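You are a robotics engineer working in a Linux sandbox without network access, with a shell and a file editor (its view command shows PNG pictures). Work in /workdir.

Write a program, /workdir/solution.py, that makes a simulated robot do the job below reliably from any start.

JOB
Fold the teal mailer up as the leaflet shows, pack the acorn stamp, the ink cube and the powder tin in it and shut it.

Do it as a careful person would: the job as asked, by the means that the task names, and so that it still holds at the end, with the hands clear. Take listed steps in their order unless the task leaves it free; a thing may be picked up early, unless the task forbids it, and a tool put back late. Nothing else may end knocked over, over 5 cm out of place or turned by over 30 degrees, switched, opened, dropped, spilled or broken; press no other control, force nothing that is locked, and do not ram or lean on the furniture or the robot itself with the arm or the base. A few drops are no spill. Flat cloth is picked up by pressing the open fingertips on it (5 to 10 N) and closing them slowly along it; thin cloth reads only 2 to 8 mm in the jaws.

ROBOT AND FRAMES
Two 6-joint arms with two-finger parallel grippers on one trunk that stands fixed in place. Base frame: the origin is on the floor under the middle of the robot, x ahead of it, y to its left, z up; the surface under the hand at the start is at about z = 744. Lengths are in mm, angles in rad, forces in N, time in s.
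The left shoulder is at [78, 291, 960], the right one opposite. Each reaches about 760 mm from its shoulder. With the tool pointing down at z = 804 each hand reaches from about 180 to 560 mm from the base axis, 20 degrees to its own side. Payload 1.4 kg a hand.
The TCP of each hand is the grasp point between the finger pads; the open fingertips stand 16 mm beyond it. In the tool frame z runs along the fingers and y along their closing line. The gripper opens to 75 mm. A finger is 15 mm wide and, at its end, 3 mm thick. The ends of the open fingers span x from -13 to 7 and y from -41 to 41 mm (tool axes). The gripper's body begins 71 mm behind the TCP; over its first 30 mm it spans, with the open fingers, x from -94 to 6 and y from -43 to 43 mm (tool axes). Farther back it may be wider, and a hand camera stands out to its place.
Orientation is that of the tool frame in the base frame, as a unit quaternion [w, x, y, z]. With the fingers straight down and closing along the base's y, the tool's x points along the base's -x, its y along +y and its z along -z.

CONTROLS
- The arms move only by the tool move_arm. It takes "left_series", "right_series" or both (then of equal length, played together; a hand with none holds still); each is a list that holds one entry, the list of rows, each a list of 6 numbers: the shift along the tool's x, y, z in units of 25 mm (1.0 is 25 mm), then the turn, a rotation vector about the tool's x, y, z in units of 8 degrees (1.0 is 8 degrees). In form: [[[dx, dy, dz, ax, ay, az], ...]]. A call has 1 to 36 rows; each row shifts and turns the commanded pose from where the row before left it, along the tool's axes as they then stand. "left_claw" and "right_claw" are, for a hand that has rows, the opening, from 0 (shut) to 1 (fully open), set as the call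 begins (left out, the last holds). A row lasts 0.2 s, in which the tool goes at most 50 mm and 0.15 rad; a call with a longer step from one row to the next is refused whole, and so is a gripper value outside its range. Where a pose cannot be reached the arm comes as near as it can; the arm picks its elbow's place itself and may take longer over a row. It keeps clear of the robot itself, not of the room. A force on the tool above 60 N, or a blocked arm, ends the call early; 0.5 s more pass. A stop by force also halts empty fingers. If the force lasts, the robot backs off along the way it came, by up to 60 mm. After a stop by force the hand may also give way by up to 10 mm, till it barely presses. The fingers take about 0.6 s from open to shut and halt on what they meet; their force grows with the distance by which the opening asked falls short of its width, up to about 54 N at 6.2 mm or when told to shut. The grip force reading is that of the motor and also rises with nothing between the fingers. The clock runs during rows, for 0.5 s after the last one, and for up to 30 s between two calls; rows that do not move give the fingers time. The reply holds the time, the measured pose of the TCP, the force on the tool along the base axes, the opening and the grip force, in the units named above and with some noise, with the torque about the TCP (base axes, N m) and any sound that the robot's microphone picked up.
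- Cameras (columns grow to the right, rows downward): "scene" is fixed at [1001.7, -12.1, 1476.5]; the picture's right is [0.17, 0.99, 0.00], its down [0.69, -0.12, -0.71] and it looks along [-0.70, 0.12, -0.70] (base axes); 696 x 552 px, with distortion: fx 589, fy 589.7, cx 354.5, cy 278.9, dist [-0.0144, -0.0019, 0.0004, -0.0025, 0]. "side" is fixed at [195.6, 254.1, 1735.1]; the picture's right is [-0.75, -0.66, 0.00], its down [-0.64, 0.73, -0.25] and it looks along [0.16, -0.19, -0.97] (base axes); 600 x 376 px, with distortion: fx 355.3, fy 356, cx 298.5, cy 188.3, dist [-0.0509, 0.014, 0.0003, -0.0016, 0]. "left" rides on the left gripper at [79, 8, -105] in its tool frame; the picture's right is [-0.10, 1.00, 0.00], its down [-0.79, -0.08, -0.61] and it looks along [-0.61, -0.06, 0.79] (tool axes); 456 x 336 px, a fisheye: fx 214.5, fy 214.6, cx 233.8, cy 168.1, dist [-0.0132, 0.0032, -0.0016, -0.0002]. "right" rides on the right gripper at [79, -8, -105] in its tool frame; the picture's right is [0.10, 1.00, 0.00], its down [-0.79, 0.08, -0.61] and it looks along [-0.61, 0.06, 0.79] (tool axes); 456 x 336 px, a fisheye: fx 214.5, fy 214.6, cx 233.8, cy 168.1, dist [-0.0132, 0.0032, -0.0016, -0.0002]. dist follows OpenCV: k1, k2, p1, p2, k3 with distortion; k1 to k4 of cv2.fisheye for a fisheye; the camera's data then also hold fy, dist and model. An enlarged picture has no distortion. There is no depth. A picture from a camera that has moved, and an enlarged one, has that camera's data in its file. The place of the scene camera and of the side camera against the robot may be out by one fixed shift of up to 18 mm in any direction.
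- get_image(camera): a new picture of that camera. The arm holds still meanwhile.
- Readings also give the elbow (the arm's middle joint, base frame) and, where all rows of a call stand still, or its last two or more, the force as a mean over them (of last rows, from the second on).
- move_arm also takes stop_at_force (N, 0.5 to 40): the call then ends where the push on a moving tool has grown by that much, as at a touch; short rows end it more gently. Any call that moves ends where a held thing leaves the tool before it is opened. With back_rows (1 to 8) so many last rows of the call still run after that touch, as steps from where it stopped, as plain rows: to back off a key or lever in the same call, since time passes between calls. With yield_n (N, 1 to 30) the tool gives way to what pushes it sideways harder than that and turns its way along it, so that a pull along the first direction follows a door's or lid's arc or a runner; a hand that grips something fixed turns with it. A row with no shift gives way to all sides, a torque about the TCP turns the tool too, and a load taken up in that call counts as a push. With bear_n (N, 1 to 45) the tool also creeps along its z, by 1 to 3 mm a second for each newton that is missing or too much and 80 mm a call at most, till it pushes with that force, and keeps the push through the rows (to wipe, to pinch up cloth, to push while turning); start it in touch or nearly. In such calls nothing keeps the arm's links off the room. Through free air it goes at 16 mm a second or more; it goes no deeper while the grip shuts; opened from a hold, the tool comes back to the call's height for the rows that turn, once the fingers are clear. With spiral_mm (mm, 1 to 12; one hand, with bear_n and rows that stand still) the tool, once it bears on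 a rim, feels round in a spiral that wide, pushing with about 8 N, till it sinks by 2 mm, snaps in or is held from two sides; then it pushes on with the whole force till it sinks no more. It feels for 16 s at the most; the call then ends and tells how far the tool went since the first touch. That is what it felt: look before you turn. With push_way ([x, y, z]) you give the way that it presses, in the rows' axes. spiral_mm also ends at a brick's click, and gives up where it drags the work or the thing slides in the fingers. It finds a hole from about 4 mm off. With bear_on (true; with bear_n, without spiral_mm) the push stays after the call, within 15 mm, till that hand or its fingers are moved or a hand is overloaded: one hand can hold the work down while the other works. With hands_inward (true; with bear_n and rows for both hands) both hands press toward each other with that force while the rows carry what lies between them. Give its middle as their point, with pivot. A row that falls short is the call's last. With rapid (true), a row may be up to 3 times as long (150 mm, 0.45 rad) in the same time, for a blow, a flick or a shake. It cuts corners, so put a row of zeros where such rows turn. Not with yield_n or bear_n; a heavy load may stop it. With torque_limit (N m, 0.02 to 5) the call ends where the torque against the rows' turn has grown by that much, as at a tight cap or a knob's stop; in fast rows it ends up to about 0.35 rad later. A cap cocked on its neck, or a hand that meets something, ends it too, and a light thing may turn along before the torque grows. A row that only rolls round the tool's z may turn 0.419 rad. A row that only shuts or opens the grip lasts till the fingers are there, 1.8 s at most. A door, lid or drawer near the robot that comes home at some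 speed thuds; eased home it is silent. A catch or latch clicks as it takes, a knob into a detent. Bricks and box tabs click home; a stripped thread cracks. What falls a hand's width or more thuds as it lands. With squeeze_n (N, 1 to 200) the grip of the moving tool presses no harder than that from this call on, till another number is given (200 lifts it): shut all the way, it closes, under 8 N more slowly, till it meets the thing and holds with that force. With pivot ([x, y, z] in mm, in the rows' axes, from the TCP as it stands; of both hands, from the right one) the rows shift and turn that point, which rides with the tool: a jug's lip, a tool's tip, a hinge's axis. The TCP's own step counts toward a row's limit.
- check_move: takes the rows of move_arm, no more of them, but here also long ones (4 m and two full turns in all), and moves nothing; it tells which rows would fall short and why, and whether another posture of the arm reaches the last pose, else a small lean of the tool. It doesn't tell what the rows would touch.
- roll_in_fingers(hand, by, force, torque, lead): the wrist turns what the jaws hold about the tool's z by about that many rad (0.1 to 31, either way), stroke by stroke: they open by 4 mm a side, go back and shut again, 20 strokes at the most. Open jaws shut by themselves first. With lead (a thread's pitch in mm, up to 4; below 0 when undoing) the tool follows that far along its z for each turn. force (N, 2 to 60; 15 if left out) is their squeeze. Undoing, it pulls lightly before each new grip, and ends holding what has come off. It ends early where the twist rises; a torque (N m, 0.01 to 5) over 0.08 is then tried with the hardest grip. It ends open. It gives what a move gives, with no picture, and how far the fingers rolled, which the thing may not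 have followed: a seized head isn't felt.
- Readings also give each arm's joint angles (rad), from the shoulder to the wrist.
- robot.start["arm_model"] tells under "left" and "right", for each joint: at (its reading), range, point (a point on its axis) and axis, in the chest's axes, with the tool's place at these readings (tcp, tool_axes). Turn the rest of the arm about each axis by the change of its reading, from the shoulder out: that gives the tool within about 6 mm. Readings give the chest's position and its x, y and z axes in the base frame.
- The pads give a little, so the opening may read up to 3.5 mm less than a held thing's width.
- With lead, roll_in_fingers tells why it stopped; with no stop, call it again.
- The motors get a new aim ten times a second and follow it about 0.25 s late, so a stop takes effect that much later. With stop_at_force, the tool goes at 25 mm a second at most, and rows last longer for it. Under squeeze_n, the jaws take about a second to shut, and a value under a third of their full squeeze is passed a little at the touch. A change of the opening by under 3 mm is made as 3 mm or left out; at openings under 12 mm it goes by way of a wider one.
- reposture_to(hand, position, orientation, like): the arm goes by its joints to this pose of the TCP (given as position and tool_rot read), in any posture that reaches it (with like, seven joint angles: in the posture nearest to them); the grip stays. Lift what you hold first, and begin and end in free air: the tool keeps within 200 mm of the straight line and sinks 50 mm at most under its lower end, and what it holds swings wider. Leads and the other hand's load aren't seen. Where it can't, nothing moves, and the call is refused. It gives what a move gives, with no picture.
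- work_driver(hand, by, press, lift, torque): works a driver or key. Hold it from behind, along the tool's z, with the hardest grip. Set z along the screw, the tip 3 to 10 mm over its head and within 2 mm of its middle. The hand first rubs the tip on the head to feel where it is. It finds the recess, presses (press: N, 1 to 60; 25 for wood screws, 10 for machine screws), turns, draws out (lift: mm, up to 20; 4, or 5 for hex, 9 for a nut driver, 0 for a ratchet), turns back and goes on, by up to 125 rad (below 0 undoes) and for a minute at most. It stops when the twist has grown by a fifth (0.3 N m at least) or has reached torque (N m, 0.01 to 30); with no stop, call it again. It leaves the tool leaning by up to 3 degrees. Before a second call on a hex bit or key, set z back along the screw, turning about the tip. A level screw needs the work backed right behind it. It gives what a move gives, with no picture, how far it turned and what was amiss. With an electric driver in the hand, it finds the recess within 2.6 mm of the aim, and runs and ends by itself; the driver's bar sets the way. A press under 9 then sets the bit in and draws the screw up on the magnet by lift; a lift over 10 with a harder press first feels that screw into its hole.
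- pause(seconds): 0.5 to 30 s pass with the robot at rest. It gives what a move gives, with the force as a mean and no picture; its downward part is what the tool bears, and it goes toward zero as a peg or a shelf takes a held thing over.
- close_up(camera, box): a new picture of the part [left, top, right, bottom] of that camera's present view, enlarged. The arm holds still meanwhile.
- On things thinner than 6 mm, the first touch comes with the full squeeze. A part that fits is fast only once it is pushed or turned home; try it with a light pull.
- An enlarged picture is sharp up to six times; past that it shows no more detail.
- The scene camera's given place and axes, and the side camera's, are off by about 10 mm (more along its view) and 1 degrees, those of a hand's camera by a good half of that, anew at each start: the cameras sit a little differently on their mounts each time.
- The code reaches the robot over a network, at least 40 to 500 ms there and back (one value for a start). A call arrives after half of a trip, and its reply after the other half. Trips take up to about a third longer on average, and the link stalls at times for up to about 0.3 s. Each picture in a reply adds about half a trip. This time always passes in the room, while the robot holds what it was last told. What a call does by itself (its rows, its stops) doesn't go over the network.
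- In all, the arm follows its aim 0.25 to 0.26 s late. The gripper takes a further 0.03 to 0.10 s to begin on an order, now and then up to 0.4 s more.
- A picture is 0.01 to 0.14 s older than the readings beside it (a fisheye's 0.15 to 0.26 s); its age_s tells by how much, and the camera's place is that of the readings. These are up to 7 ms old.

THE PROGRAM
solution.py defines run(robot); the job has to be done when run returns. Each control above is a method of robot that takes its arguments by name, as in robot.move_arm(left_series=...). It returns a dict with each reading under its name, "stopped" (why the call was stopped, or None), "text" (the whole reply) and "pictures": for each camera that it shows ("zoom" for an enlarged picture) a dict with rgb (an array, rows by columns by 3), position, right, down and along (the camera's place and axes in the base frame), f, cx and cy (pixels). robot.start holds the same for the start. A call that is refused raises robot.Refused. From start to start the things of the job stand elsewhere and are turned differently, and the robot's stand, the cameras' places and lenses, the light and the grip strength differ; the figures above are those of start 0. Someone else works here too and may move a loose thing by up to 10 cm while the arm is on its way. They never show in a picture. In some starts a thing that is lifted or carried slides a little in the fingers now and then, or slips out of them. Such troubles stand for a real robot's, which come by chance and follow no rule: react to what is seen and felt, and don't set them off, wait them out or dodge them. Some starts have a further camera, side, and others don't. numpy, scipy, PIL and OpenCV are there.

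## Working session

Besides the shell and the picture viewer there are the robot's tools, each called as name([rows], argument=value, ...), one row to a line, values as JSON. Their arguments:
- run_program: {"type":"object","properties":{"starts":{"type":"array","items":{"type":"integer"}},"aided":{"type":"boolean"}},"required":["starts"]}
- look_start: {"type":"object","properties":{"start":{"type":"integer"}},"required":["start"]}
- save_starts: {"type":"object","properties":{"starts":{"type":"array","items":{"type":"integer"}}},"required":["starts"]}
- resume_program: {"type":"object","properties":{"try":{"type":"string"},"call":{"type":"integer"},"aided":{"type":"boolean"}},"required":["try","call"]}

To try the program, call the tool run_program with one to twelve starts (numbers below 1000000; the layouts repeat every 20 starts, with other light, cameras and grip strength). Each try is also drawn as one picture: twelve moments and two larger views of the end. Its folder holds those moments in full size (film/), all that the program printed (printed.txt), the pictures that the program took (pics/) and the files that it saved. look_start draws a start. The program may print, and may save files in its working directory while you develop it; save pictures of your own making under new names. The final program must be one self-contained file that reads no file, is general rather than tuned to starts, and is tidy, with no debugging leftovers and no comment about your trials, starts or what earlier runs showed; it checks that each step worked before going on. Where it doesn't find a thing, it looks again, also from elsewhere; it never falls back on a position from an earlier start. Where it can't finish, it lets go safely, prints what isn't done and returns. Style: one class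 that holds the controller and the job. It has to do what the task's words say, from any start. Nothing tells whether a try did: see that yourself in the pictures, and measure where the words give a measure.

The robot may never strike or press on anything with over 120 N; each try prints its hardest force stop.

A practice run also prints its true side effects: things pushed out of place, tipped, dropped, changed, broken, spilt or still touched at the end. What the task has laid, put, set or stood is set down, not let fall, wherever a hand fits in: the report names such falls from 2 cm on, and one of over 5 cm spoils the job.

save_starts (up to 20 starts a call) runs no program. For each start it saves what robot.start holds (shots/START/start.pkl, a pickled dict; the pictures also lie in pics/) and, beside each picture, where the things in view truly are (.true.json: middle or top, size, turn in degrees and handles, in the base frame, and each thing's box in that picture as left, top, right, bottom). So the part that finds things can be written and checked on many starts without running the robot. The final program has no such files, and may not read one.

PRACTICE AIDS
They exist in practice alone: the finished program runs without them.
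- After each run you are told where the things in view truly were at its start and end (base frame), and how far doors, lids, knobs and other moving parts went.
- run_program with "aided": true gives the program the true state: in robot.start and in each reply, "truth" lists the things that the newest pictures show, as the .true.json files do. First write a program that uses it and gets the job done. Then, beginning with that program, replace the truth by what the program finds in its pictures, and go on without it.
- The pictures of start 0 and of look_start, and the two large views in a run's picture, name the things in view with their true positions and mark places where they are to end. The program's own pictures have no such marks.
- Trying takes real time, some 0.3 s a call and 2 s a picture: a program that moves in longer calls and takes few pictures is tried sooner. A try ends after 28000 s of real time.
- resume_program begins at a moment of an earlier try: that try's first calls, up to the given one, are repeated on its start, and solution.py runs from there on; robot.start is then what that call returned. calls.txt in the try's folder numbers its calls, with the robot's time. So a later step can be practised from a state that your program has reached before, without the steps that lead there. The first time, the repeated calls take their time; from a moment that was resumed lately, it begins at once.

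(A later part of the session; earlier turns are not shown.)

```bash
cd /workdir && sed -n 560,1080p dev/sol.py
```

```text
        pixels = np.round(16 * project(camera, np.einsum('nij,nj->ni', turns, RIM) + shifts)).astype('i4')
        inside = np.zeros(camera['share'].shape, 'u1')
        for number in NUMBER.values():
            cv2.fillPoly(inside, [pixels[RIM_PANEL == number]], 1, shift=4)
        return inside > 0

    def settle(self, camera):
        """The folds, within their play, whose silhouette matches the picture best."""
        def merit(folds):
            stray = np.square((folds - self.folds) / (self.play + 1e-6)).sum()
            return np.nansum(camera['share'][self.silhouette(camera, folds)]) - 40 * stray

        folds, moves = self.folds, np.diag(self.play)[self.play > 2]
        if self.play[NUMBER['back']] and self.play[NUMBER['lid']]:
            moves = [*moves, 4. * np.array([(name == 'back') - 1.3 * (name == 'lid') for name in PANELS])]
        for span in (3, 1.5, .7):
            for move in moves:
                folds = max((folds + move * part for part in np.linspace(-span, span, 7)), key=merit)
        return folds

    def fit(self, camera, doubt, start, windows):
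        """Fits the camera's place and the folds that have play to the edges in the picture.

        Gives the camera's motion, its remaining doubt, the folds, their play and the share of the outline found.
        """
        free = np.flatnonzero(self.play)
        prior = np.diag(np.r_[np.zeros(6), self.play[free] ** -2])
        prior[:6, :6] = np.linalg.inv(doubt)
        change = np.r_[np.zeros(6), (start - self.folds)[free]]
        nudges = np.r_[[.1] * 3, [1e-3] * 3, [.1] * len(free)]

        def folds(values):
            angles = self.folds.copy()
            angles[free] += values[6:]
            return angles

        def pixels(values, flat):
            turns, shifts = (part[RIM_PANEL[keep]] for part in self.panel_frames(folds(values)))
            return project(shifted(camera, values), np.einsum('nij,nj->ni', turns, flat) + shifts)

        for window in windows:
            keep, flat, _, _, outer = self.edges(shifted(camera, change), folds(change))
            here = pixels(change, flat)
            normals = unit(pixels(change, flat + np.cross(Z, RIM_OUT[keep])) - here)[:, ::-1] * [1, -1]
            normals *= np.sign((normals * (pixels(change, flat + RIM_OUT[keep]) - here)).sum(1))[:, None]
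            offsets = np.arange(-window - 1, window + 1.1, .25)
            line = here[:, None] + normals[:, None] * offsets[:, None]
            if window > 4:
                profile = 30 * sample(camera['share'], line)
            else:
                profile = sample(camera['teal'], line)
            drop = profile[:, :-8] - profile[:, 8:]
            in_view = np.isfinite(drop[:, drop.shape[1] // 2])
            drop = np.nan_to_num(np.where(outer[:, None], drop, abs(drop) * (window <= 4)))
            index = (drop * (1 - .3 * (offsets[4:-4] / window) ** 2 * (window > 4))).argmax(1)
            miss = offsets[4:-4][index]
            found = in_view & (drop.max(1) > (7 if window > 4 else 4.5)) & (abs(miss) < window)
            slope = np.column_stack([((pixels(change + n, flat) - here) * normals).sum(1) / n.sum()
                                     for n in np.diag(nudges)])
            noise, step = max(.5, window / 5), 0 * change
            for softness in (4, 2, 1, 1):
                weight = found * np.where(outer, .12, .04) / (noise ** 2 + ((miss - slope @ step) / softness) ** 2)
                sureness = prior + slope.T @ (weight[:, None] * slope)
                step = np.linalg.solve(sureness, slope.T @ (weight * miss) - prior @ change)
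            change = change + step
        good = found & (abs(miss) < 1.6)
        self.debug = (here, in_view, outer, good)
        left_over, play = np.linalg.inv(sureness), 0 * self.play
        play[free] = np.minimum(self.play[free], np.hypot(np.sqrt(left_over.diagonal()[6:]), 3))
        return change[:6], left_over[:6, :6], folds(change), play, good[outer].sum() / (in_view[outer].sum() + 5)

    def loosen(self, shift):
        """Allows for the mailer having slid by about so much."""
        self.doubt[PLACE, PLACE] += np.diag([shift, shift, 0, shift / 150]) ** 2

    def look(self, hand, slid=2, search=False):
        """Updates the mailer's place, its folds and the arm's errors; says whether the picture fitted."""
        camera, read = self.develop(self.picture(hand)), self.chain(hand, self.joints(hand))
        before, results = (self.estimate, self.doubt), []
        for reach in (0, 35, 120):
            self.estimate, self.doubt = before[0].copy(), before[1].copy()
            self.loosen(slid + reach / 3)
            if reach:
                self.seek(camera, reach, reach / 3)
            lever = np.zeros((6, len(self.estimate)))
            lever[:, PLACE] = -carry(camera['position'] - self.frame()[0])[:, [0, 1, 2, 5]]
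            lever[:, ERRORS[hand]] = carry(camera['position'] - read[0]) @ self.error_basis(hand, *read)
            doubt = lever @ self.doubt @ lever.T + np.diag([.7] * 3 + [.004] * 3) ** 2
            windows = (24, 18, 13, 9, 6, 4, 3, 3)[0 if search or reach else 2:]
            motion, left_over, folds, play, share = self.fit(camera, doubt, self.settle(camera), windows)
            gain = self.doubt @ lever.T @ np.linalg.inv(doubt)
            results.append((share - reach / (5000 if search else 500), self.estimate + gain @ motion,
                            self.doubt - gain @ (doubt - left_over) @ gain.T, folds, play))
            if share > (.75 if search else .5):
                break
        best = max(results, key=lambda result: result[0])
        self.estimate, self.doubt, self.folds, self.play = best[1:] if best[0] > .5 else (*before, self.folds, self.play)
        return best[0] > .5

    def fold(self, name):
        return self.folds[NUMBER[name]]

    def expect(self, angles, play=6):
        """Notes at what angles these folds should now stand, give or take `play`."""
        for name, angle in angles.items():
            self.folds[NUMBER[name]], self.play[NUMBER[name]] = angle, play

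    def inspect(self, hand, slid=4, views=None):
        """Looks at the mailer from above, and from elsewhere if that picture doesn't fit."""
        k = SIDE[hand]
        for x, y, z in views or ((130, -20, 150), (170, 20, 170), (110, -50, 200)):
            self.to(hand, leaning(-20 * k, 10, -Y), (k * x, y, z))
            if self.look(hand, slid, search=True):
                return
        raise Trouble("the mailer doesn't look as it should")

    def calibrate(self, hand):
        """Learns an arm's errors by looking at the mailer with the wrist in various postures."""
        k = SIDE[hand]
        self.claw[hand] = 1.
        for number, (x, y, z, to_x, to_y, camera) in enumerate((
                (-20, 60, 130, 10, 10, -X), (-20, 130, 80, 15, 45, -X), (-20, 130, 80, 20, -10, -X),
                (-70, 45, 80, 15, 0, -k * Y), (30, 60, 70, 5, 35, -k * Y))):
            place = self.frame()[0]
            point = vec(np.clip(place[0], 340, 420) + x, place[1] - k * y, place[2] + z)
            self.go(hand, Aim(point, leaning(to_x, k * to_y, camera), TIP, ZERO))
            if number == 0:
                self.find_mount(hand)
            self.look(hand, slid=1, search=True)

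    def find_mailer(self):
        self.park(RIGHT)
        for x, y in ((390, 170), (340, 90), (430, 250)):
            self.go(LEFT, Aim(vec(x, y, 920), leaning(-10, 0, -X), TIP, ZERO), claw=1)
            self.estimate[PLACE][:2] = 380, 170
            self.seek(self.develop(self.picture(LEFT)), 200, 180)
            if self.look(LEFT, slid=20, search=True):
                break
        else:
            raise Trouble("the mailer isn't in view")
        self.calibrate(LEFT)
        self.park(LEFT)
        self.calibrate(RIGHT)

    # ---- Making room

    def chart(self, cameras):
        """Maps how far each spot of the table is from any sharp edge but the mailer's own."""
        origin, turn = self.frame()
        spots = grid(*CHART, origin[2] - 1.5)
        u, v = np.moveaxis(np.clip(2 * (spots - origin) @ turn[:, :2] + 600, 0, 1199).astype(int), 2, 0)
        rooms = []
        for camera in cameras:
            light = (70 * np.log1p(cv2.GaussianBlur(camera['rgb'].astype('f4'), (0, 0), 1.3) / 15)).astype('u1')
            seen = distance(np.isnan(camera['share'])) > 14
            edge = (cv2.Canny(light, 13, 22, L2gradient=True) > 0) & seen
            edge &= distance(self.silhouette(camera, self.folds)) > 4
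            edge, seen = (sample(mask.astype('f4'), project(camera, spots)) > .2 for mask in (edge, seen))
            edge &= distance(self.labels[v, u] < 255) > 4
            _, parts, sizes, _ = cv2.connectedComponentsWithStats((distance(edge) < 2).astype('u1'))
            edge &= sizes[parts, 2:4].max(2) > 16
            seen &= np.linalg.norm(spots - camera['position'], axis=2) < 620
            rooms.append(np.where(seen, 2 * distance(edge), np.inf))
        self.room = np.take_along_axis(np.sort(rooms, 0), np.isfinite(rooms).sum(0)[None] // 2, 0)[0]

    def laid(self, places, points):
        """The x and y of these points of the mailer at each of these places (x, y, yaw in degrees)."""
        (x, y, yaw), (right, back) = places.T[..., None], np.transpose(points)[:2]
        return x + right * cos(yaw) - back * sin(yaw), y + right * sin(yaw) + back * cos(yaw)

    def clearance(self, places, outline):
        return self.room[tuple(np.clip((value - span[0]) / 2, 0, len(span) - 1).astype(int)
                               for value, span in zip(self.laid(places, outline), CHART))].min(1)

    def place(self):
        x, y, _, yaw = self.estimate[PLACE]
        return vec(x, y, (np.degrees(yaw) + 270) % 360 - 270)

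    def cramp(self, places):
        """By how much the base plate would be in the way of the hand in front, or of the rising panels."""
        x = self.laid(places, [(25, -111), (-118, -108), (-143, -94), (-218, -48)])[0]
        return (vec(40, 0, 0, 0) + self.plate - x).max(1).clip(0)

    def best_place(self, outline, wish, spread):
        """The place nearest to `wish` that has room for this outline and for the hand in front, and a free way there."""
        places = np.stack(np.meshgrid(np.arange(262, 470, 4.), np.arange(40, 280, 10.), np.arange(-96, -58, 4.)), -1)
        places = np.vstack([self.place(), places.reshape(-1, 3)])
        core = outline.clip(None, (230, 243, 0))
        cost = np.square((places - wish) / spread).sum(1) + 3 * self.cramp(places) ** 2
        cost += np.square(self.cramp(places - 30 * X) / 8)
        cost += np.interp(self.clearance(places, core), [2, 4], [300, 0])
        touches = [self.clearance(places, outline.clip(None, (230, y, 0))) < 3 for y in range(247, 270, 5)]
        cost += 20 * np.maximum.accumulate(touches).sum(0)
        cost += np.interp(self.clearance(places, outline), [4, 10, 22], [35, 7, 0])
        for part in (.35, .7):
            cost += 40 * (self.clearance(places[0] + part * (places - places[0]), core) < 2)
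        return places[cost.argmin()]

    def survey(self):
        cameras = []
        for hand, places in ((RIGHT, (-70,)), (LEFT, (120, 320))):
            self.park(OTHER[hand])
            for y in places:
                for x, lean in ((350, -22), (440, 18)):
                    self.go(hand, Aim(vec(x, y, self.frame()[0][2] + 170), leaning(lean, 0, -X), TIP, ZERO), claw=0)
                    cameras.append(self.develop(self.picture(hand)))
        self.chart(cameras)

    def haul(self, hand, goal):
        """Slides the mailer over the table to a place, by the hand that pinches it."""
        origin, way, aim = self.frame()[0], goal - self.place(), self.aims[hand]
        shift, turn, before = way * (1, 1, 0), np.radians(way) * Z, self.lag(hand, aim)
        self.go(hand, *[aim._replace(point=origin + shift * t + rot(turn * t) @ (aim.point - origin), axes=rot(turn * t) @ aim.axes)
                        for t in np.linspace(0, 1, 3 + int(np.linalg.norm(way * (1, 1, 2)) / 12))], step=15)
        self.catch_up(hand, before)
        self.estimate[PLACE] += [*shift, turn[2]]
        self.loosen(5)

    def catch_up(self, hand, allowed=ZERO):
        """Aims farther for a moment, until a hand that trails over the table is there."""
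        goal = self.aims[hand]
        for _ in range(3):
            lag = (self.lag(hand, goal) - allowed) * (1, 1, 0)
            if np.linalg.norm(lag) < 3 or self.load(hand) > 22:
                break
            self.go(hand, self.aims[hand]._replace(point=self.aims[hand].point + .8 * lag), step=8)
        self.go(hand, goal, step=10)

    def pushes(self, nook, goal):
        """Pushes at one nook: how far each would leave the mailer from the goal, its hand, stroke and outcome."""
        spot, (heading, leeway, run_up) = vec(*nook[:2], 0), nook[2:]
        start, landing = (self.aim(spot - back * compass(heading), np.eye(3)).point for back in (0, run_up))
        room = min(12, *self.clearance(np.array([self.place(), goal]), RIM))
        if self.clearance(landing[None], [ZERO]) < 5:
            return
        for angle in self.place()[2] + heading + np.linspace(-leeway, leeway, 9):
            yaw = self.place()[2]
            for length in range(5, 160, 5):
                arm, end = rot(np.radians(yaw) * Z) @ (spot - 55 * Y), start + length * compass(angle)
                yaw += np.degrees(5 * np.cross(arm, compass(angle))[2] / (130 ** 2 + arm @ arm))
                place = vec(*(end - rot(np.radians(yaw) * Z) @ spot)[:2], yaw)
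                reach, hand = min((np.linalg.norm(([landing, end] - arm['point'][0])[:, :2], axis=1).max(), hand)
                                  for hand, arm in self.arms.items())
                if abs(angle - yaw - heading) > leeway + 5 or min(landing[0], end[0]) < 215 or reach > 660:
                    break
                cramped = max(0, room - self.clearance(place[None], RIM)[0])
                yield np.linalg.norm((goal - place) * (1, .8, 2.3)) + 2 * cramped, nook, hand, end - start, place

    def shove(self, nook, hand, stroke, place):
        """Sets a fingertip on the table at a nook of the flat mailer and slides it along, unless it sticks."""
        self.park(OTHER[hand])
        spot, run_up = vec(*nook[:2], -2), nook[4] * compass(nook[2])
        outward = (self.aim(spot, np.eye(3)).point + stroke / 2 - self.arms[hand]['point'][0]) * (1, 1, 0)
        reach = np.linalg.norm(outward) + abs(stroke @ unit(outward)) / 2
        outward, stroke = [unit(outward), stroke] @ self.frame()[1]
        lean = np.interp(reach, [420, 660], [28, 45], left=0)
        axes = facing(outward * sin(lean) - Z * cos(lean), -outward)
        spot, force = spot + 6.7 * sin(lean) * Z, 3 * unit(stroke) - 5 * Z
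        self.to(hand, axes, spot - run_up + 60 * Z, claw=0)
        self.look(hand)
        self.to(hand, axes, spot - run_up + 8 * Z)
        self.go(hand, self.aim(spot - run_up, axes, -4 * Z), self.aim(spot, axes, 3 * unit(run_up) - 5 * Z),
                self.aim(spot + unit(stroke), axes, force), step=7)
        for part in np.linspace(0, 1, 2 + int(np.linalg.norm(stroke) / 25))[1:]:
            self.go(hand, self.aim(spot + part * stroke, axes, force), step=7)
            if self.load(hand) > 24:
                break
        self.catch_up(hand)
        self.shift(hand, 6 * Z - 4 * unit(stroke), 110 * Z, step=20)
        self.estimate[PLACE] += part * vec(*(place - self.place())[:2], 0, np.radians(place - self.place())[2])
        if not self.look(hand, 4 + np.linalg.norm(stroke) / 8, search=True):
            self.inspect(hand)

    def lay_out(self):
        """Pushes the flat mailer, bit by bit, to where both hands can work on it."""
        if self.room is None:
            self.scan(THINGS)
            self.survey()
        goal = self.best_place(np.vstack([RIM, (25, -119, 0), (-25, -119, 0)]), vec(380, 130, -84), vec(30, 60, 12))
        nooks = list(NOOKS)
        for count in range(14):
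            before = self.place()
            best = min((push for nook in nooks for push in self.pushes(nook, goal)), key=lambda push: push[0], default=None)
            miss = np.linalg.norm((goal - before) / (6, 12, 3)) + self.cramp(before[None])[0] / 3
            if best is None or miss < 1.5 + count / 10:
                break
            self.shove(*best[1:])
            if np.linalg.norm(self.place() - before) < np.linalg.norm(best[-1] - before) / 4 - 1:
                nooks.remove(best[1])
        if np.linalg.norm((goal - self.place()) / (6, 12, 3)) > 5:
            raise Trouble("the mailer doesn't slide into place")

    # ---- Ways to handle card

    def hold(self, hand, x, y, force, axes):
        """Presses the mailer on the table with the shut fingertips."""
        self.to(hand, axes, (x, y, 90), claw=0)
        self.look(hand)
        point = vec(x, y, 1.5 + abs(axes[2]) @ (6.7, 2.5, 0))
        self.to(hand, axes, point + 12 * Z)
        self.go(hand, *[self.aim(point, axes, force * part) for part in (0, .3, .6, 1)], step=10)

    def hold_floor(self, hand):
        k = SIDE[hand]
        if not self.aims[hand].force.any():
            self.hold(hand, 25 * k, 0, vec(-2 * k, 0, -36), leaning(-35 * k, 8, k * X))

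    def pinch(self, hand, aim):
        """Shuts the fingers at an aim; says whether card is between them."""
        self.go(hand, *[aim] * 4, claw=0)
        return 1 < self.gap(hand) < 5

    def unhold(self, hand, height=85):
        self.shift(hand, ZERO, step=12)
        self.shift(hand, height * Z)

    def lever_up(self, hand, hinge, way, radius, angle, camera, claw, tilt, push, veer=0):
        """Sets a fingertip against the cut edge of a flat panel and swings the panel up by that edge.

        Once the edge is off the table, the hand leans aside by `veer`.
        """
        def at(point, force=ZERO, lifted=0):
            axes = leaning(tilt * way[0] + np.interp(lifted, [4, 24], [0, veer]), tilt * way[1], camera)
            return self.aim(point, axes, force, pad(axes, way, claw) - 6 * X * (veer > 0))

        edge = hinge - radius * way - Z
        start = edge - np.clip(at(edge).point[0] - 195, 6, 11) * way
        self.go(hand, at(edge + 60 * Z, lifted=24), claw=claw)
        self.go(hand, at(start + 25 * Z))
        self.look(hand)
        self.go(hand, at(start + 8 * Z))
        hinge, edge, start = np.array([hinge, edge, start]) + min(0, self.lag(hand, self.aims[hand])[2] + 1) * Z
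        self.go(hand, at(start), at(start + 2 * way, -4 * Z), at(edge, 7 * way - 4 * Z), at(edge, push * way - 2 * Z), step=5)
        arc = {t: swung(way, t) for t in range(2, angle + 1, 2)}
        self.go(hand, *[at(hinge - Z - radius * inward, push * inward + 1.8 * onward, t)
                        for t, (inward, onward) in arc.items()], step=8)
        self.go(hand, at(hinge + unit(self.tip(hand) - hinge) * (radius + 12), lifted=angle), step=15)

    def sweep(self, hand, axes, tip, hinge, way, radius, start, end, deep=0, push=0, **options):
        """Follows a panel's edge round its hinge, with the fingers `deep` past the edge."""
        fingers, aims = unit(way * (axes[:, 2] @ way) + Z * axes[2, 2]), []
        for t in np.linspace(start, end, int(abs(start - end) / 8) + 2):
            inward, onward = swung(way, t)
            point = hinge - radius * inward + deep * (fingers if fingers @ onward < 0 else inward) - 1.5 * onward
            aims.append(self.aim(point, axes, push * (onward + max(0, cos(t)) * inward), tip))
        self.go(hand, *aims, step=15, **options)

    def bear_down(self, hand, aims, height):
        """Presses on from aim to aim, till the fingertip is down at about this height."""
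        for aim in aims:
            self.go(hand, aim, step=5)
            if self.tip(hand)[2] - .3 * self.load(hand) < height or self.load(hand) > 42:
                break

    # ---- Front and back walls

    def raise_front(self):
        """Lifts floor and front wall about the back crease, pinches the wall, and lays the floor down again."""
        if self.cramp(self.place()[None]) > 7:
            self.lay_out()
        self.park(LEFT)
        x = -25 if 232 < self.aim((-25, -111, 0), np.eye(3)).point[0] < 300 else 25
        hinge, radius, height, axes = vec(x, 54, 0), 165.5, 31, leaning(12, 10, -X)
        hold_back = partial(self.hold, RIGHT, x + 56, 100, vec(0, -3, -36), leaning(-45, -8, X + .6 * Y))
        follow = partial(self.sweep, LEFT, axes, pad(axes, Y, .7), hinge, Y, claw=.7)

        def wall(floor, slope):
            point = hinge - 108 * swung(Y, floor)[0] - height * swung(Y, slope)[0]
            return self.aim(point, facing(swung(Y, slope)[0] + .18 * X, -X))

        hold_back()
        for tilt, push in ((2.5, 7), (5, 7), (1, 6), (3.5, 10)):
            self.lever_up(LEFT, hinge + 6 * X, Y, radius, 66, -X, 1, tilt, push, veer=13)
            follow(radius + 16, 66, 55)
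            self.expect({'floor': 17}, 9)
            self.expect({'front': 0}, 4)
            self.look(LEFT)
            if self.fold('floor') < 11:
                follow(radius + 16, 55, 30)
                continue
            follow(radius + 14, 55, self.fold('floor') + 3)
            self.to(LEFT, axes, hinge - radius * swung(Y, self.fold('floor') - 2)[0] - (0, 11, 20), tip=pad(axes, Y, .7))
            follow(radius, self.fold('floor'), 70, 24, 2)
            if self.pinch(LEFT, wall(68, 76)):
                break
            follow(radius + 16, 66, 40)
        else:
            self.plate += 7
            raise Trouble("the front edge doesn't come up")
        for again in (False, True):
            if again:
                hold_back()
                self.go(LEFT, *[wall(floor, 70 + floor / 2) for floor in (10, 25, 40, 55, 72)], step=15)
            self.go(LEFT, *[wall(floor, 84) for floor in (60, 50, 38)], step=15)
            self.unhold(RIGHT, 30)
            self.shift(RIGHT, vec(100, 0, 50), vec(190, -50, 100))
            self.haul(LEFT, self.place() - 14 * self.frame()[1][:, 1])
            self.go(LEFT, wall(28, 88), wall(18, 88), step=15)
            for height in (52, 45, 40, 35, 31):
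                self.go(LEFT, wall(0, 88), step=10)
                if self.load(LEFT) > 13:
                    height = self.tip(LEFT)[2] + self.load(LEFT) / 10
                    break
            self.go(LEFT, *[wall(0, slope) for slope in (100, 110, 120, 105, 90)], step=15)
            self.haul(LEFT, self.best_place(RIM.clip((-230, -56, 0), (230, 195, 0)), vec(378, 130, -84), vec(15, 50, 8)))
            self.go(LEFT, wall(0, 78), wall(0, 62), step=15)
            self.expect({'front': 60, 'back': 22, 'lid': 0})
            self.expect({'floor': 0}, 0)
            self.inspect(RIGHT, views=((240, -20, 150), (270, 30, 170)))
            if self.fold('back') + .6 * self.fold('lid') > 14:
                break
        self.grip(LEFT, .5)
        self.shift(LEFT, vec(0, -22, 48), vec(-30, -10, 110), vec(-220, 30, 130))

    def crease_front(self):
        """Bends the front wall flat onto the floor, so that it springs back to upright."""
        axes, x = leaning(38, 10, -X), -24
        hinge, tip = vec(x, -54, 0), pad(axes, Y, .5)
        to = partial(self.to, LEFT, axes, tip=tip, claw=.5)

        def over(angle, press=0, push=0):
            return self.aim(hinge + 4 * Z - 51 * swung(Y, angle)[0], axes, push * Y - press * Z, tip)

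        self.hold(RIGHT, 36, 30, vec(0, -3, -42), leaning(-48, 10, X))
        to((-150, -90, 110))
        for _ in range(3):
            to((x, -105, 75))
            self.look(LEFT, 5)
            to((x, -105, 25))
            self.sweep(LEFT, axes, tip, hinge, Y, 57.5, 50, 115, 11, 4)
            self.go(LEFT, over(122, 2, 3.5), over(132, 3, 3.5), step=6)
            self.expect({'front': 127})
            self.look(LEFT, 6)
            self.bear_down(LEFT, [over(*values, 3.5) for values in np.linspace((138, 6), (168, 36), 10)], 14)
            flat = -26 < self.tip(LEFT)[1] < 6 and self.load(LEFT) > 8
            self.go(LEFT, over(140), over(110), over(80), step=12)
            to((x, -72, 42), (x, -101, 42), (x, -101, 42), (x, -85, 46), step=10)
            to((x, -85, 100))
            if flat:
                break
            self.expect({'front': 62})
        else:
            raise Trouble("the front wall doesn't go down")
        to((-170, -50, 110))
        self.expect({'front': 80, 'left front ear': -38, 'right front ear': -38})

    def raise_back(self):
        """Takes the lid by its wing and cranks the back wall over, with the lid kept upright."""
        axes, hinge = leaning(15, 0, X), vec(-100, 54, 0)
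        tip = pad(axes, -Y, .8)
        self.to(LEFT, leaning(20, 10, -Y), (-150, 0, 160))
        self.hold(RIGHT, 25, -29, vec(0, 2, -38), leaning(-38, 32, X))
        self.inspect(LEFT, views=((150, 0, 160), (180, 30, 180)))
        start = self.fold('back') - 3
        behind = hinge - 151 * swung(-Y, start)[0] + vec(-7, 17, -18)
        self.to(LEFT, axes, (-107, 110, behind[2] + 65), behind + 60 * Z, behind, tip=tip, claw=.8)
        self.sweep(LEFT, axes, tip, hinge, -Y, 151, start, 80, 20, 2)

        def crank(wall, lid, press=0, push=0):
            inward, onward = swung(-Y, wall)
            return self.aim(hinge - 58 * inward - 25 * swung(-Y, lid)[0], leaning(15, lid - 90, X),
                            push * onward - press * Z, TIP + 43 * vec(-sin(15), 0, cos(15)))

        if not self.pinch(LEFT, crank(83, 83, 0, 4)):
            raise Trouble("the lid's wing isn't between the fingers")
        self.go(LEFT, crank(100, 98, 0, 4), crank(115, 110, 0, 5), crank(130, 115, 0, 7), step=8)
        self.bear_down(LEFT, [crank(*values, 9) for values in np.linspace((140, 111, 2), (167, 90, 24), 8)], 37)
        self.robot.pause(seconds=2)
        self.go(LEFT, crank(150, 90, 0, 6), crank(130, 85, 0, 4), crank(110, 80, 0, 2), crank(95, 72), crank(79, 64), step=8)
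        self.grip(LEFT, .6)
        self.shift(LEFT, vec(-70, 0, 30), vec(-100, -50, 30))
        self.expect({'back': 80, 'lid': -28, 'left back ear': -38, 'right back ear': -38})
        self.unhold(RIGHT, 100)

    def fold_ears(self, hand):
        """Bends the two ears of one side far in, so that they spring back to a right angle."""
        k = SIDE[hand]
        if self.aims[hand].force.any():
            self.unhold(hand)
        self.inspect(hand)
        self.to(hand, leaning(-25 * k, 0, -Y), (200 * k, -20, 110), claw=0)
        self.hold_floor(OTHER[hand])

        def push(j, angle, clear=4, axes=None):
            along, onward = vec(k * cos(angle), -j * sin(angle), 0), vec(-k * sin(angle), -j * cos(angle), 0)
            point = vec(92.4 * k, 55 * j, np.interp(angle, [-10, 105, 166], [12, 30, 24]) + 2 * (clear > 6))
            point += (37 * along if angle > 0 else 50 * along - 13 * k * X) - clear * onward
            if axes is None:
                axes = leaning(-36 * k, np.interp(angle, [50, 120], [0, 18] if j > 0 else [10, 0]), k * X)
            return self.aim(point, axes, 2 * onward)

        def bend(j, start):
            self.to(hand, steep, (165 * k, 60 * j, 70))
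            self.look(hand)
            self.go(hand, self.aim((152 * k, (70 - start) * j, 25), steep), push(j, start, 20), step=20)
            for angles in (np.linspace(start, 72, 11), np.linspace(80, 166, 9)):
                self.go(hand, *[push(j, t) for t in angles], step=12)
                if np.linalg.norm(self.lag(hand, self.aims[hand])) > 15:
                    return False
            return True

        low, steep = leaning(-60 * k, 0, -Y), leaning(-36 * k, 0, k * X)
        self.to(hand, low, (190 * k, 90, 60))
        self.look(hand)
        self.to(hand, low, (160 * k, 115, 20))
        self.go(hand, push(1, -40, 30, low), *[push(1, t, 7, low) for t in np.linspace(-40, 85, 10)], step=12)
        self.to(hand, low, (135 * k, 70, 24), (175 * k, 70, 60), (175 * k, 60, 80))
        self.expect({hand + ' back ear': 38, 'back': 82})
        for j, start, name in ((1, 15, 'back'), (-1, -40, 'front')):
            for _ in range(3):
                if bend(j, start):
                    break
                self.to(hand, steep, (160 * k, 60 * j, 40), (160 * k, 30 * j, 75), (75 * k, 35 * j, 75))
                self.to(hand, steep, *[(75 * k, y * j, z) for y, z in ((35, 47), (62, 47), (45, 50), (45, 75))], step=12)
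                start = min(start, -15)
            else:
                raise Trouble(f"the {name} ear doesn't go round")
            self.go(hand, *[push(j, t) for t in (140, 110, 80, 55)], step=15)
            self.to(hand, steep, (150 * k, 10 * j, 40), (160 * k, 0, 70))
            self.expect({f'{hand} {name} ear': 85, name: 77})
```

```bash
cd /workdir && sed -n 1080,1400p dev/sol.py
```

```text
    def square_walls(self):
        """Nudges the front and back walls upright, so that the side walls pass over the ears."""
        axes = leaning(36, 0, -X)
        self.to(LEFT, axes, (-170, -60, 45), (-130, -90, 45), (-75, -90, 42))
        self.to(LEFT, axes, (-75, -52, 42), step=12)
        self.to(LEFT, axes, (-75, -80, 42), (-150, -80, 60), (-200, 0, 80))
        self.expect({'front': 89})
        axes = leaning(68, 0, -Y)
        self.to(LEFT, axes, (-190, 80, 60))
        self.look(LEFT)
        self.to(LEFT, axes, (-150, 88, 28), (-78, 88, 28))
        self.to(LEFT, axes, (-78, 50, 28), step=12)
        self.to(LEFT, axes, (-78, 80, 28), (-150, 85, 28), (-190, 60, 80))
        self.expect({'back': 88})

    # ---- Side walls

    def raise_side(self, hand):
        """Lifts the inner wall, clamps it and the wall's top, and sets the creases above and below the outer wall."""
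        k = SIDE[hand]
        way, hinge = -k * X, vec(154 * k, -6, 0)
        if self.aims[hand].force.any():
            self.unhold(hand)
        self.to(hand, leaning(0, 0, -Y), (230 * k, -6, 90))
        self.hold_floor(OTHER[hand])
        axes = leaning(-25 * k, 12, -Y)
        follow = partial(self.sweep, hand, axes, pad(axes, way, .6), hinge, way, claw=.6)

        def wall(outer, inner, radius=0, push=0):
            inward = swung(way, outer)[0]
            point = vec(95.7 * k, -8, 0) - 58.3 * inward - radius * swung(way, inner)[0]
            return self.aim(point, leaning(k * (inner - 90), 15, -Y), push * inward)

        for tilt, push, lower in ((11, 7, 0), (9, 9, 1), (15, 6, 0), (9, 11, 2), (7, 13, 1)):
            self.lever_up(hand, hinge - lower * Z, way, 64, 56, -Y, .3, tilt, push)
            follow(82, 56, 20, 15)
            follow(64, 24, 62, 22, 1.6)
            if self.pinch(hand, wall(3, 65, 42)):
                break
        else:
            raise Trouble("the side's edge doesn't come up")
        self.go(hand, *[wall(outer, 58 + .6 * outer, 40) for outer in (30, 55, 80, 58, 35)], step=12)
        self.grip(hand, .45)
        self.go(hand, wall(38, 52, 40), wall(40, 50), step=10)
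        self.grip(hand, 0)
        self.go(hand, wall(24, 70), wall(9, 90, 0, 4), wall(9, 115, 0, 4), step=8)
        self.go(hand, wall(36, 92), step=8)
        self.grip(hand, .5)
        self.shift(hand, vec(0, -21, 80))
        self.expect({hand + ' outer': 42, hand + ' top': 35, hand + ' inner': 4})

    def crease_side(self, hand):
        """Bends the wall's top and its foot further, so that the side stands like a tent."""
        k = SIDE[hand]

        def at(x, z, inward=0, down=0):
            return self.aim((k * x, -8, z), leaning(-10 * k, 20, -Y), vec(-k * inward, 0, -down))

        self.hold_floor(OTHER[hand])
        self.go(hand, at(200, 100), at(190, 60), claw=0)
        self.go(hand, at(150, 58, 2), at(135, 55, 4, 3), at(128, 40, 4, 6), at(130, 25, 5, 8), at(132, 16, 7, 9), step=8)
        self.go(hand, at(130, 30), at(130, 60), at(160, 75), step=8)
        axes = leaning(-45 * k, 20, -Y)
        self.to(hand, axes, (190 * k, -8, 60), (180 * k, -8, 12))
        follow = partial(self.sweep, hand, axes, TIP, vec(95.7 * k, -8, 0), -k * X, 60)
        follow(20, 92, 14, 2)
        follow(92, 35, 14)
        self.to(hand, axes, (190 * k, -8, 30))
        self.expect({hand + ' outer': 44, hand + ' top': 74, hand + ' inner': 6})
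        self.clicks = 0

    def gather(self, hand):
        """Pushes the tent up over the ears with open fingers; says whether it went without catching."""
        k = SIDE[hand]
        first = leaning(-45 * k, 22, -Y)
        outside = partial(self.to, hand, first, tip=pad(first, -k * X, .75), claw=.75)
        outside((230 * k, -10, 120), (215 * k, -10, 28))
        for tilt, claw, x, z in ((45, .75, 128, 28), (40, .72, 113, 37), (37, .7, 105, 39), (35, .7, 98, 40),
                                 (20, .65, 98, 35), (10, .56, 98, 30), (3, .42, 98, 28), (0, .34, 98, 22), (0, .38, 98, 14)):
            axes = leaning(-tilt * k, 15, -Y)
            self.to(hand, axes, (x * k, -5, z), tip=pad(axes, -k * X, claw), step=8, claw=claw)
            if self.load(hand) > 30:
                outside((150 * k, -10, 50), (215 * k, -10, 80), step=15)
                return False
        return True

    def draw_back_wall(self, hand):
        """Draws the back wall upright by the lid's wing."""
        k = SIDE[hand]
        self.to(hand, leaning(-68 * k, 0, -Y), (200 * k, 130, 135), (115 * k, 130, 130), claw=0)
        self.to(hand, leaning(-68 * k, 0, -Y), (115 * k, 70, 135), (115 * k, 110, 135), (200 * k, 110, 135), step=12)

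    def roll_side(self, hand):
        """Gathers the tent between the fingers, squeezes its foot and strokes it down till its tabs click."""
        k, axes = SIDE[hand], leaning(0, 15, -Y)
        if not self.clicks:
            self.hold_floor(OTHER[hand])
            if not self.gather(hand):
                self.draw_back_wall(hand)
                if not self.gather(hand):
                    raise Trouble('the side wall catches on the ears')
            for z in (15, 30, 15, 30):
                if self.claw[hand] < .3:
                    self.to(hand, axes, (92.4 * k, -5, z))
                self.to(hand, axes, *[(92.4 * k, -5, z)] * 3, claw=0)
                self.grip(hand, 0, squeeze_n=10)
                self.go(hand, self.aim((92.4 * k, -5, 5), axes, -22 * Z), step=5)
                self.to(hand, axes, (92.4 * k, -5, 8), claw=.18, squeeze_n=200)
                if self.clicks:
                    break
            self.to(hand, axes, (92.4 * k, -5, 12), claw=.35)
            self.to(hand, axes, (92.4 * k, -15, 80), (200 * k, -15, 100))
        if not self.clicks:
            raise Trouble("the tabs didn't click")
        self.expect({hand + ' outer': 90, hand + ' top': 88, hand + ' inner': 92, 'front': 90, 'back': 89,
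                     hand + ' front ear': 90, hand + ' back ear': 90}, 0)

    # ---- Packing

    def find_block(self, camera, name, xs, ys, ground):
        """Finds the stamp or the ink cube as what its warm silhouettes at top and foot have in common.

        Most of the stamp is of one hue; the cube is half orange and half white.
        """
        size, coloured = BLOCKS[name]
        top, foot = (np.log(sample(camera['smooth'], project(camera, grid(xs, ys, ground + size[2] - down))) + 4)
                     for down in (0, coloured))
        warmth, redness = top @ (1, 0, -1), top @ (1, -1, 0)
        dim = np.median(np.nan_to_num(top[..., 0])) - .35
        for level, orange in product((0, .09, .18, .27, .4, .55), (np.inf, .55, .3) if name == STAMP else (np.inf,)):
            shapes = [((layer @ (1, 0, -1) > level) & (layer @ (1, -1, 0) < orange)).astype('u1') for layer in (top, foot)]
            for shape in shapes:
                for contour in cv2.findContours(shape, cv2.RETR_LIST, cv2.CHAIN_APPROX_SIMPLE)[0]:
                    if max(cv2.minAreaRect(contour)[1]) < 70:
                        cv2.fillConvexPoly(shape, cv2.convexHull(contour), 1)
            count, parts = cv2.connectedComponents((distance(distance(~np.all(shapes, 0)) > 6) <= 6).astype('u1'))
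            for part in (parts == number for number in range(1, count)):
                middle, sides, angle = cv2.minAreaRect(np.argwhere(part))
                misfit = abs(np.sort(sides)[::-1] - size[:2]).sum() + 60 * max(0, 1 - part.sum() / (np.prod(sides) + 1))
                halved = np.ptp(np.nanpercentile(redness[part], (10, 70))) > .175
                printed = np.ptp(np.nanpercentile(warmth[part], (10, 95))) > .3
                if halved == (name == CUBE) and printed and np.nanmedian(top[part, 0]) > dim:
                    yield Thing(1.1 - misfit / 30, vec(xs[0] + middle[0], ys[0] + middle[1], ground), angle, sides)

    def find_tin(self, camera, xs, ys, ground):
        """Finds the tin by its round top, which is lighter and creamier than what is round it."""
        red, _, blue = np.moveaxis(np.log(sample(camera['smooth'], project(camera, grid(xs, ys, ground + 18))) + 4), 2, 0)
        cream = cv2.blur(np.nan_to_num(red - blue), (5, 5))
        mean, square = (cv2.blur(values, (29, 29)) for values in (cream, cream ** 2))
        pale = (abs(mean - .15) < .27) & (square - mean ** 2 < .1 ** 2)
        light = red + 2.5 * cream.clip(0, .2)
        for radius in (17.5, 19, 20.5, 22):
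            inside, outside = (np.array([np.roll(light, (round(r * cos(t)), round(r * sin(t))), (0, 1))
                                         for t in range(0, 360, 15)]) for r in (radius - 3, radius + 3))
            score = cv2.blur(pale * np.sort(np.nan_to_num(inside - outside), 0)[2:12].mean(0), (3, 3))
            i, j = np.unravel_index(score.argmax(), score.shape)
            yield Thing(score[i, j], vec(xs[i], ys[j], ground), None, (44, 44))

    def find_thing(self, camera, name, around, reach):
        """The best match for a thing within `reach` of a point, or None."""
        xs, ys = (np.arange(-reach, reach + 1.) + value for value in around[:2])
        ground = self.frame()[0][2] + 5
        found = self.find_tin(camera, xs, ys, ground) if name == TIN else self.find_block(camera, name, xs, ys, ground)
        return max((thing for thing in found if thing.match > .2), key=lambda thing: thing.match, default=None)

    def scan(self, names):
        """Looks over the table for these things, from as many places as it takes; says whether all were seen."""
        found = {}
        for x, y, lean in ((430, -200, -5), (500, -250, 22), (340, -130, -15), (500, -80, 25), (360, -330, -12)):
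            self.go(RIGHT, Aim(vec(x, y, self.frame()[0][2] + 150), leaning(lean, 0, -X), TIP, ZERO), claw=1)
            camera = self.develop(self.picture(RIGHT))
            for name in names:
                thing = self.find_thing(camera, name, (x + 10, y), 260)
                if thing and (name not in found or thing.match > found[name].match):
                    found[name] = thing
            if all(name in found and found[name].match > .6 for name in names):
                break
        self.things.update(found)
        return len(found) == len(names)

    def spot(self, names):
        if not (self.scan(names) or self.scan(names)):
            raise Trouble(f"the {' or the '.join(names)} isn't in view")

    def strain(self, hand, aim):
        """By how many mm and degrees the hand would miss an aim, and how near it would come to the mailer."""
        before = self.posture[hand], self.wound[hand]
        self.posture[hand] = self.arms[hand]['at']
        self.solve(hand, aim)
        q, (self.posture[hand], self.wound[hand]) = self.posture[hand], before
        tcp, axes = self.corrected(hand, *self.chain(hand, q))
        turns, shifts = (part[RIM_PANEL] for part in self.panel_frames(self.folds))
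        gaps = np.linalg.norm(np.einsum('nij,nj->ni', turns, RIM) + shifts - self.balls(hand, q)[0][:, None], axis=2)
        return (np.linalg.norm(tcp + axes @ aim.tip - aim.point) + np.degrees(np.linalg.norm(rotvec(axes @ aim.axes.T)))
                + max(0, (BULK[:, 4:] + 35 - gaps).max()))

    def best_grasp(self, name, lean):
        """How to take a thing across two opposite sides at about this lean: aim, lean, width and length."""
        thing, grasps = self.things[name], []
        outward = thing.foot - self.arms[RIGHT]['point'][0]
        easy = np.degrees(np.arctan2(outward[1], outward[0]))
        ways = easy + vec(0, 35, -35, 70, -70) if thing.angle is None else thing.angle + vec(0, 90, 180, 270)
        for number, way in enumerate(ways):
            ahead, width = compass(way), thing.sides[1 - number % 2]
            tips = thing.foot + np.outer((-1, 1), np.cross(Z, ahead)) * (width / 2 + 12)
            crowding = sum(max(0, 30 - np.linalg.norm(tip - other.foot))
                           for tip in tips for other in self.things.values() if other is not thing)
            for tilt in lean + vec(0, 8, -10, 16, -20) if cos(way - easy) > -.2 else ():
                aim = Aim(thing.foot + 2 * ahead + (7 * sin(tilt) - 1) * Z,
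                          facing(ahead * sin(tilt) - Z * cos(tilt), -ahead), TIP, ZERO)
                cost = self.strain(RIGHT, aim) + crowding + abs(tilt - lean) / 4 - 3 * cos(way - easy)
                grasps.append((cost, aim, tilt, width, thing.sides[number % 2]))
        return min(grasps, key=lambda grasp: grasp[0])[1:]

    def hover(self, name, wish):
        """Looks for a thing from just above where it was, at other leans if the match is poor."""
        found = []
        for lean, height in ((wish, 52), (10, 70), (-10, 90)):
            aim = self.best_grasp(name, lean)[0]
            self.go(RIGHT, aim._replace(point=aim.point + height * Z), claw=1, squeeze_n=200)
            found += filter(None, [self.find_thing(self.develop(self.picture(RIGHT)), name, self.things[name].foot, 150)])
            if found and found[-1].match > .55:
                break
        return max(found, key=lambda thing: thing.match, default=None)

    def pick(self, name, wish):
        """Takes a thing up, once a look from just above shows it where it was thought to be. Gives the lean."""
        for _ in range(10):
            if name not in self.things:
                self.spot([name])
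            thought, seen = self.things[name], self.hover(name, wish)
            if seen is None:
                del self.things[name]
                continue
            self.things[name] = seen
            if np.linalg.norm(seen.foot - thought.foot) > 15:
                continue
            aim, lean, width, self.lengths[name] = self.best_grasp(name, wish)
            self.go(RIGHT, aim._replace(point=aim.point + 40 * Z), claw=min(1, (width + 20) / 75))
            self.go(RIGHT, aim, step=10)
            self.grip(RIGHT, 0, squeeze_n=18)
            if abs(self.gap(RIGHT) - width + 2) > 10:
                self.grip(RIGHT, 1)
            self.shift(RIGHT, 42 * Z, step=15)
            if 12 < self.gap(RIGHT) < 65:
                return lean
        raise Trouble(f"the {name} doesn't stay between the fingers")

    def set_down(self, x, axes):
        """Lowers the held thing till it stands on the box's floor; says whether it stayed in the fingers so long."""
        self.to(RIGHT, axes, (x + 10, 0, 78), step=20)
        if not self.look(RIGHT, search=True):
            self.inspect(RIGHT)
        self.to(RIGHT, axes, (x, 1, 76))
        for z in (20, 12, 5):
            if self.gap(RIGHT) > 12 and self.lag(RIGHT, self.aims[RIGHT])[2] > -6:
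                self.to(RIGHT, axes, (x, 1, z), step=12)
        held = self.gap(RIGHT) > 12
        self.grip(RIGHT, (self.gap(RIGHT) + 7) / 75, squeeze_n=200)
        self.to(RIGHT, axes, (x + 5, 1, 85), step=15)
        self.to(RIGHT, axes, (175, -10, 100))
        return held

    def pack(self, name):
        """Sets a thing down in the box: the cube in the middle, the farther of the others on the left."""
        slot = self.row.index(name)
        for _ in range(5):
            lean = self.pick(name, 31 - 5 * slot)
            left, right = -73 + self.lengths[self.row[0]], 66 - self.lengths[self.row[2]]
            x = ((left - 73) / 2, (left + right) / 2, (right + 66) / 2)[slot] - 5
            axes = leaning(-np.clip(lean, 15, 37 - x / 5), 0, X)
            self.to(RIGHT, axes, (175, -10, 50), (140, 0, 78), step=20)
            if self.gap(RIGHT) < 12:
                self.spot([name])
            elif self.set_down(x, axes) or not self.scan([name]) or self.inside(self.things[name].foot):
                del self.things[name]
                return
        raise Trouble(f'the {name} keeps slipping out')

    def inside(self, point):
        origin, turn = self.frame()
        return (abs((point - origin) @ turn)[:2] < (92, 54)).all()

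    def ready_box(self):
        """Draws the box toward the things, as far as there is room, and finds them."""
        self.unhold(LEFT)
        self.park(LEFT)
        self.inspect(RIGHT)
        goal = self.best_place(RIM.clip((-98, -56, 0), (98, 195, 0)) * (1.5, 1, 1), vec(382, 110, -84), vec(15, 40, 8))
        if np.linalg.norm((goal - self.place()) / (15, 35, 8)) > 1:
            self.take_wall()
            self.haul(RIGHT, goal)
            self.leave_wall()
        if not self.scan(THINGS):
            self.spot((STAMP, TIN))
        near, far = sorted((STAMP, TIN), key=lambda name: np.linalg.norm(self.things[name].foot - self.arms[RIGHT]['point'][0]))
        self.row = [far, CUBE, near]

    # ---- The lid

    def take_wall(self):
        """Pinches the right side wall with the right hand."""
        axes = leaning(0, 28, -Y)
        self.to(RIGHT, axes, (92.4, -45, 100), claw=.5)
        self.look(RIGHT)
        self.to(RIGHT, axes, (92.4, -12, 28), claw=.3)
        self.grip(RIGHT, 0)
        if not 6 < self.gap(RIGHT) < 13:
            raise Trouble("the side wall isn't between the fingers")

    def leave_wall(self):
        self.shift(RIGHT, ZERO, step=12)
        self.grip(RIGHT, .3)
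        self.shift(RIGHT, vec(0, -40, 62), vec(100, -33, 72))

    def on_lid(self, opening, x, up, inward):
        """A point `up` from the lid's hinge and `inward` of its face, with the lid open by so many degrees."""
        down, outward = swung(Y, opening)
        return vec(x, 54, 58) - up * down - inward * outward
```

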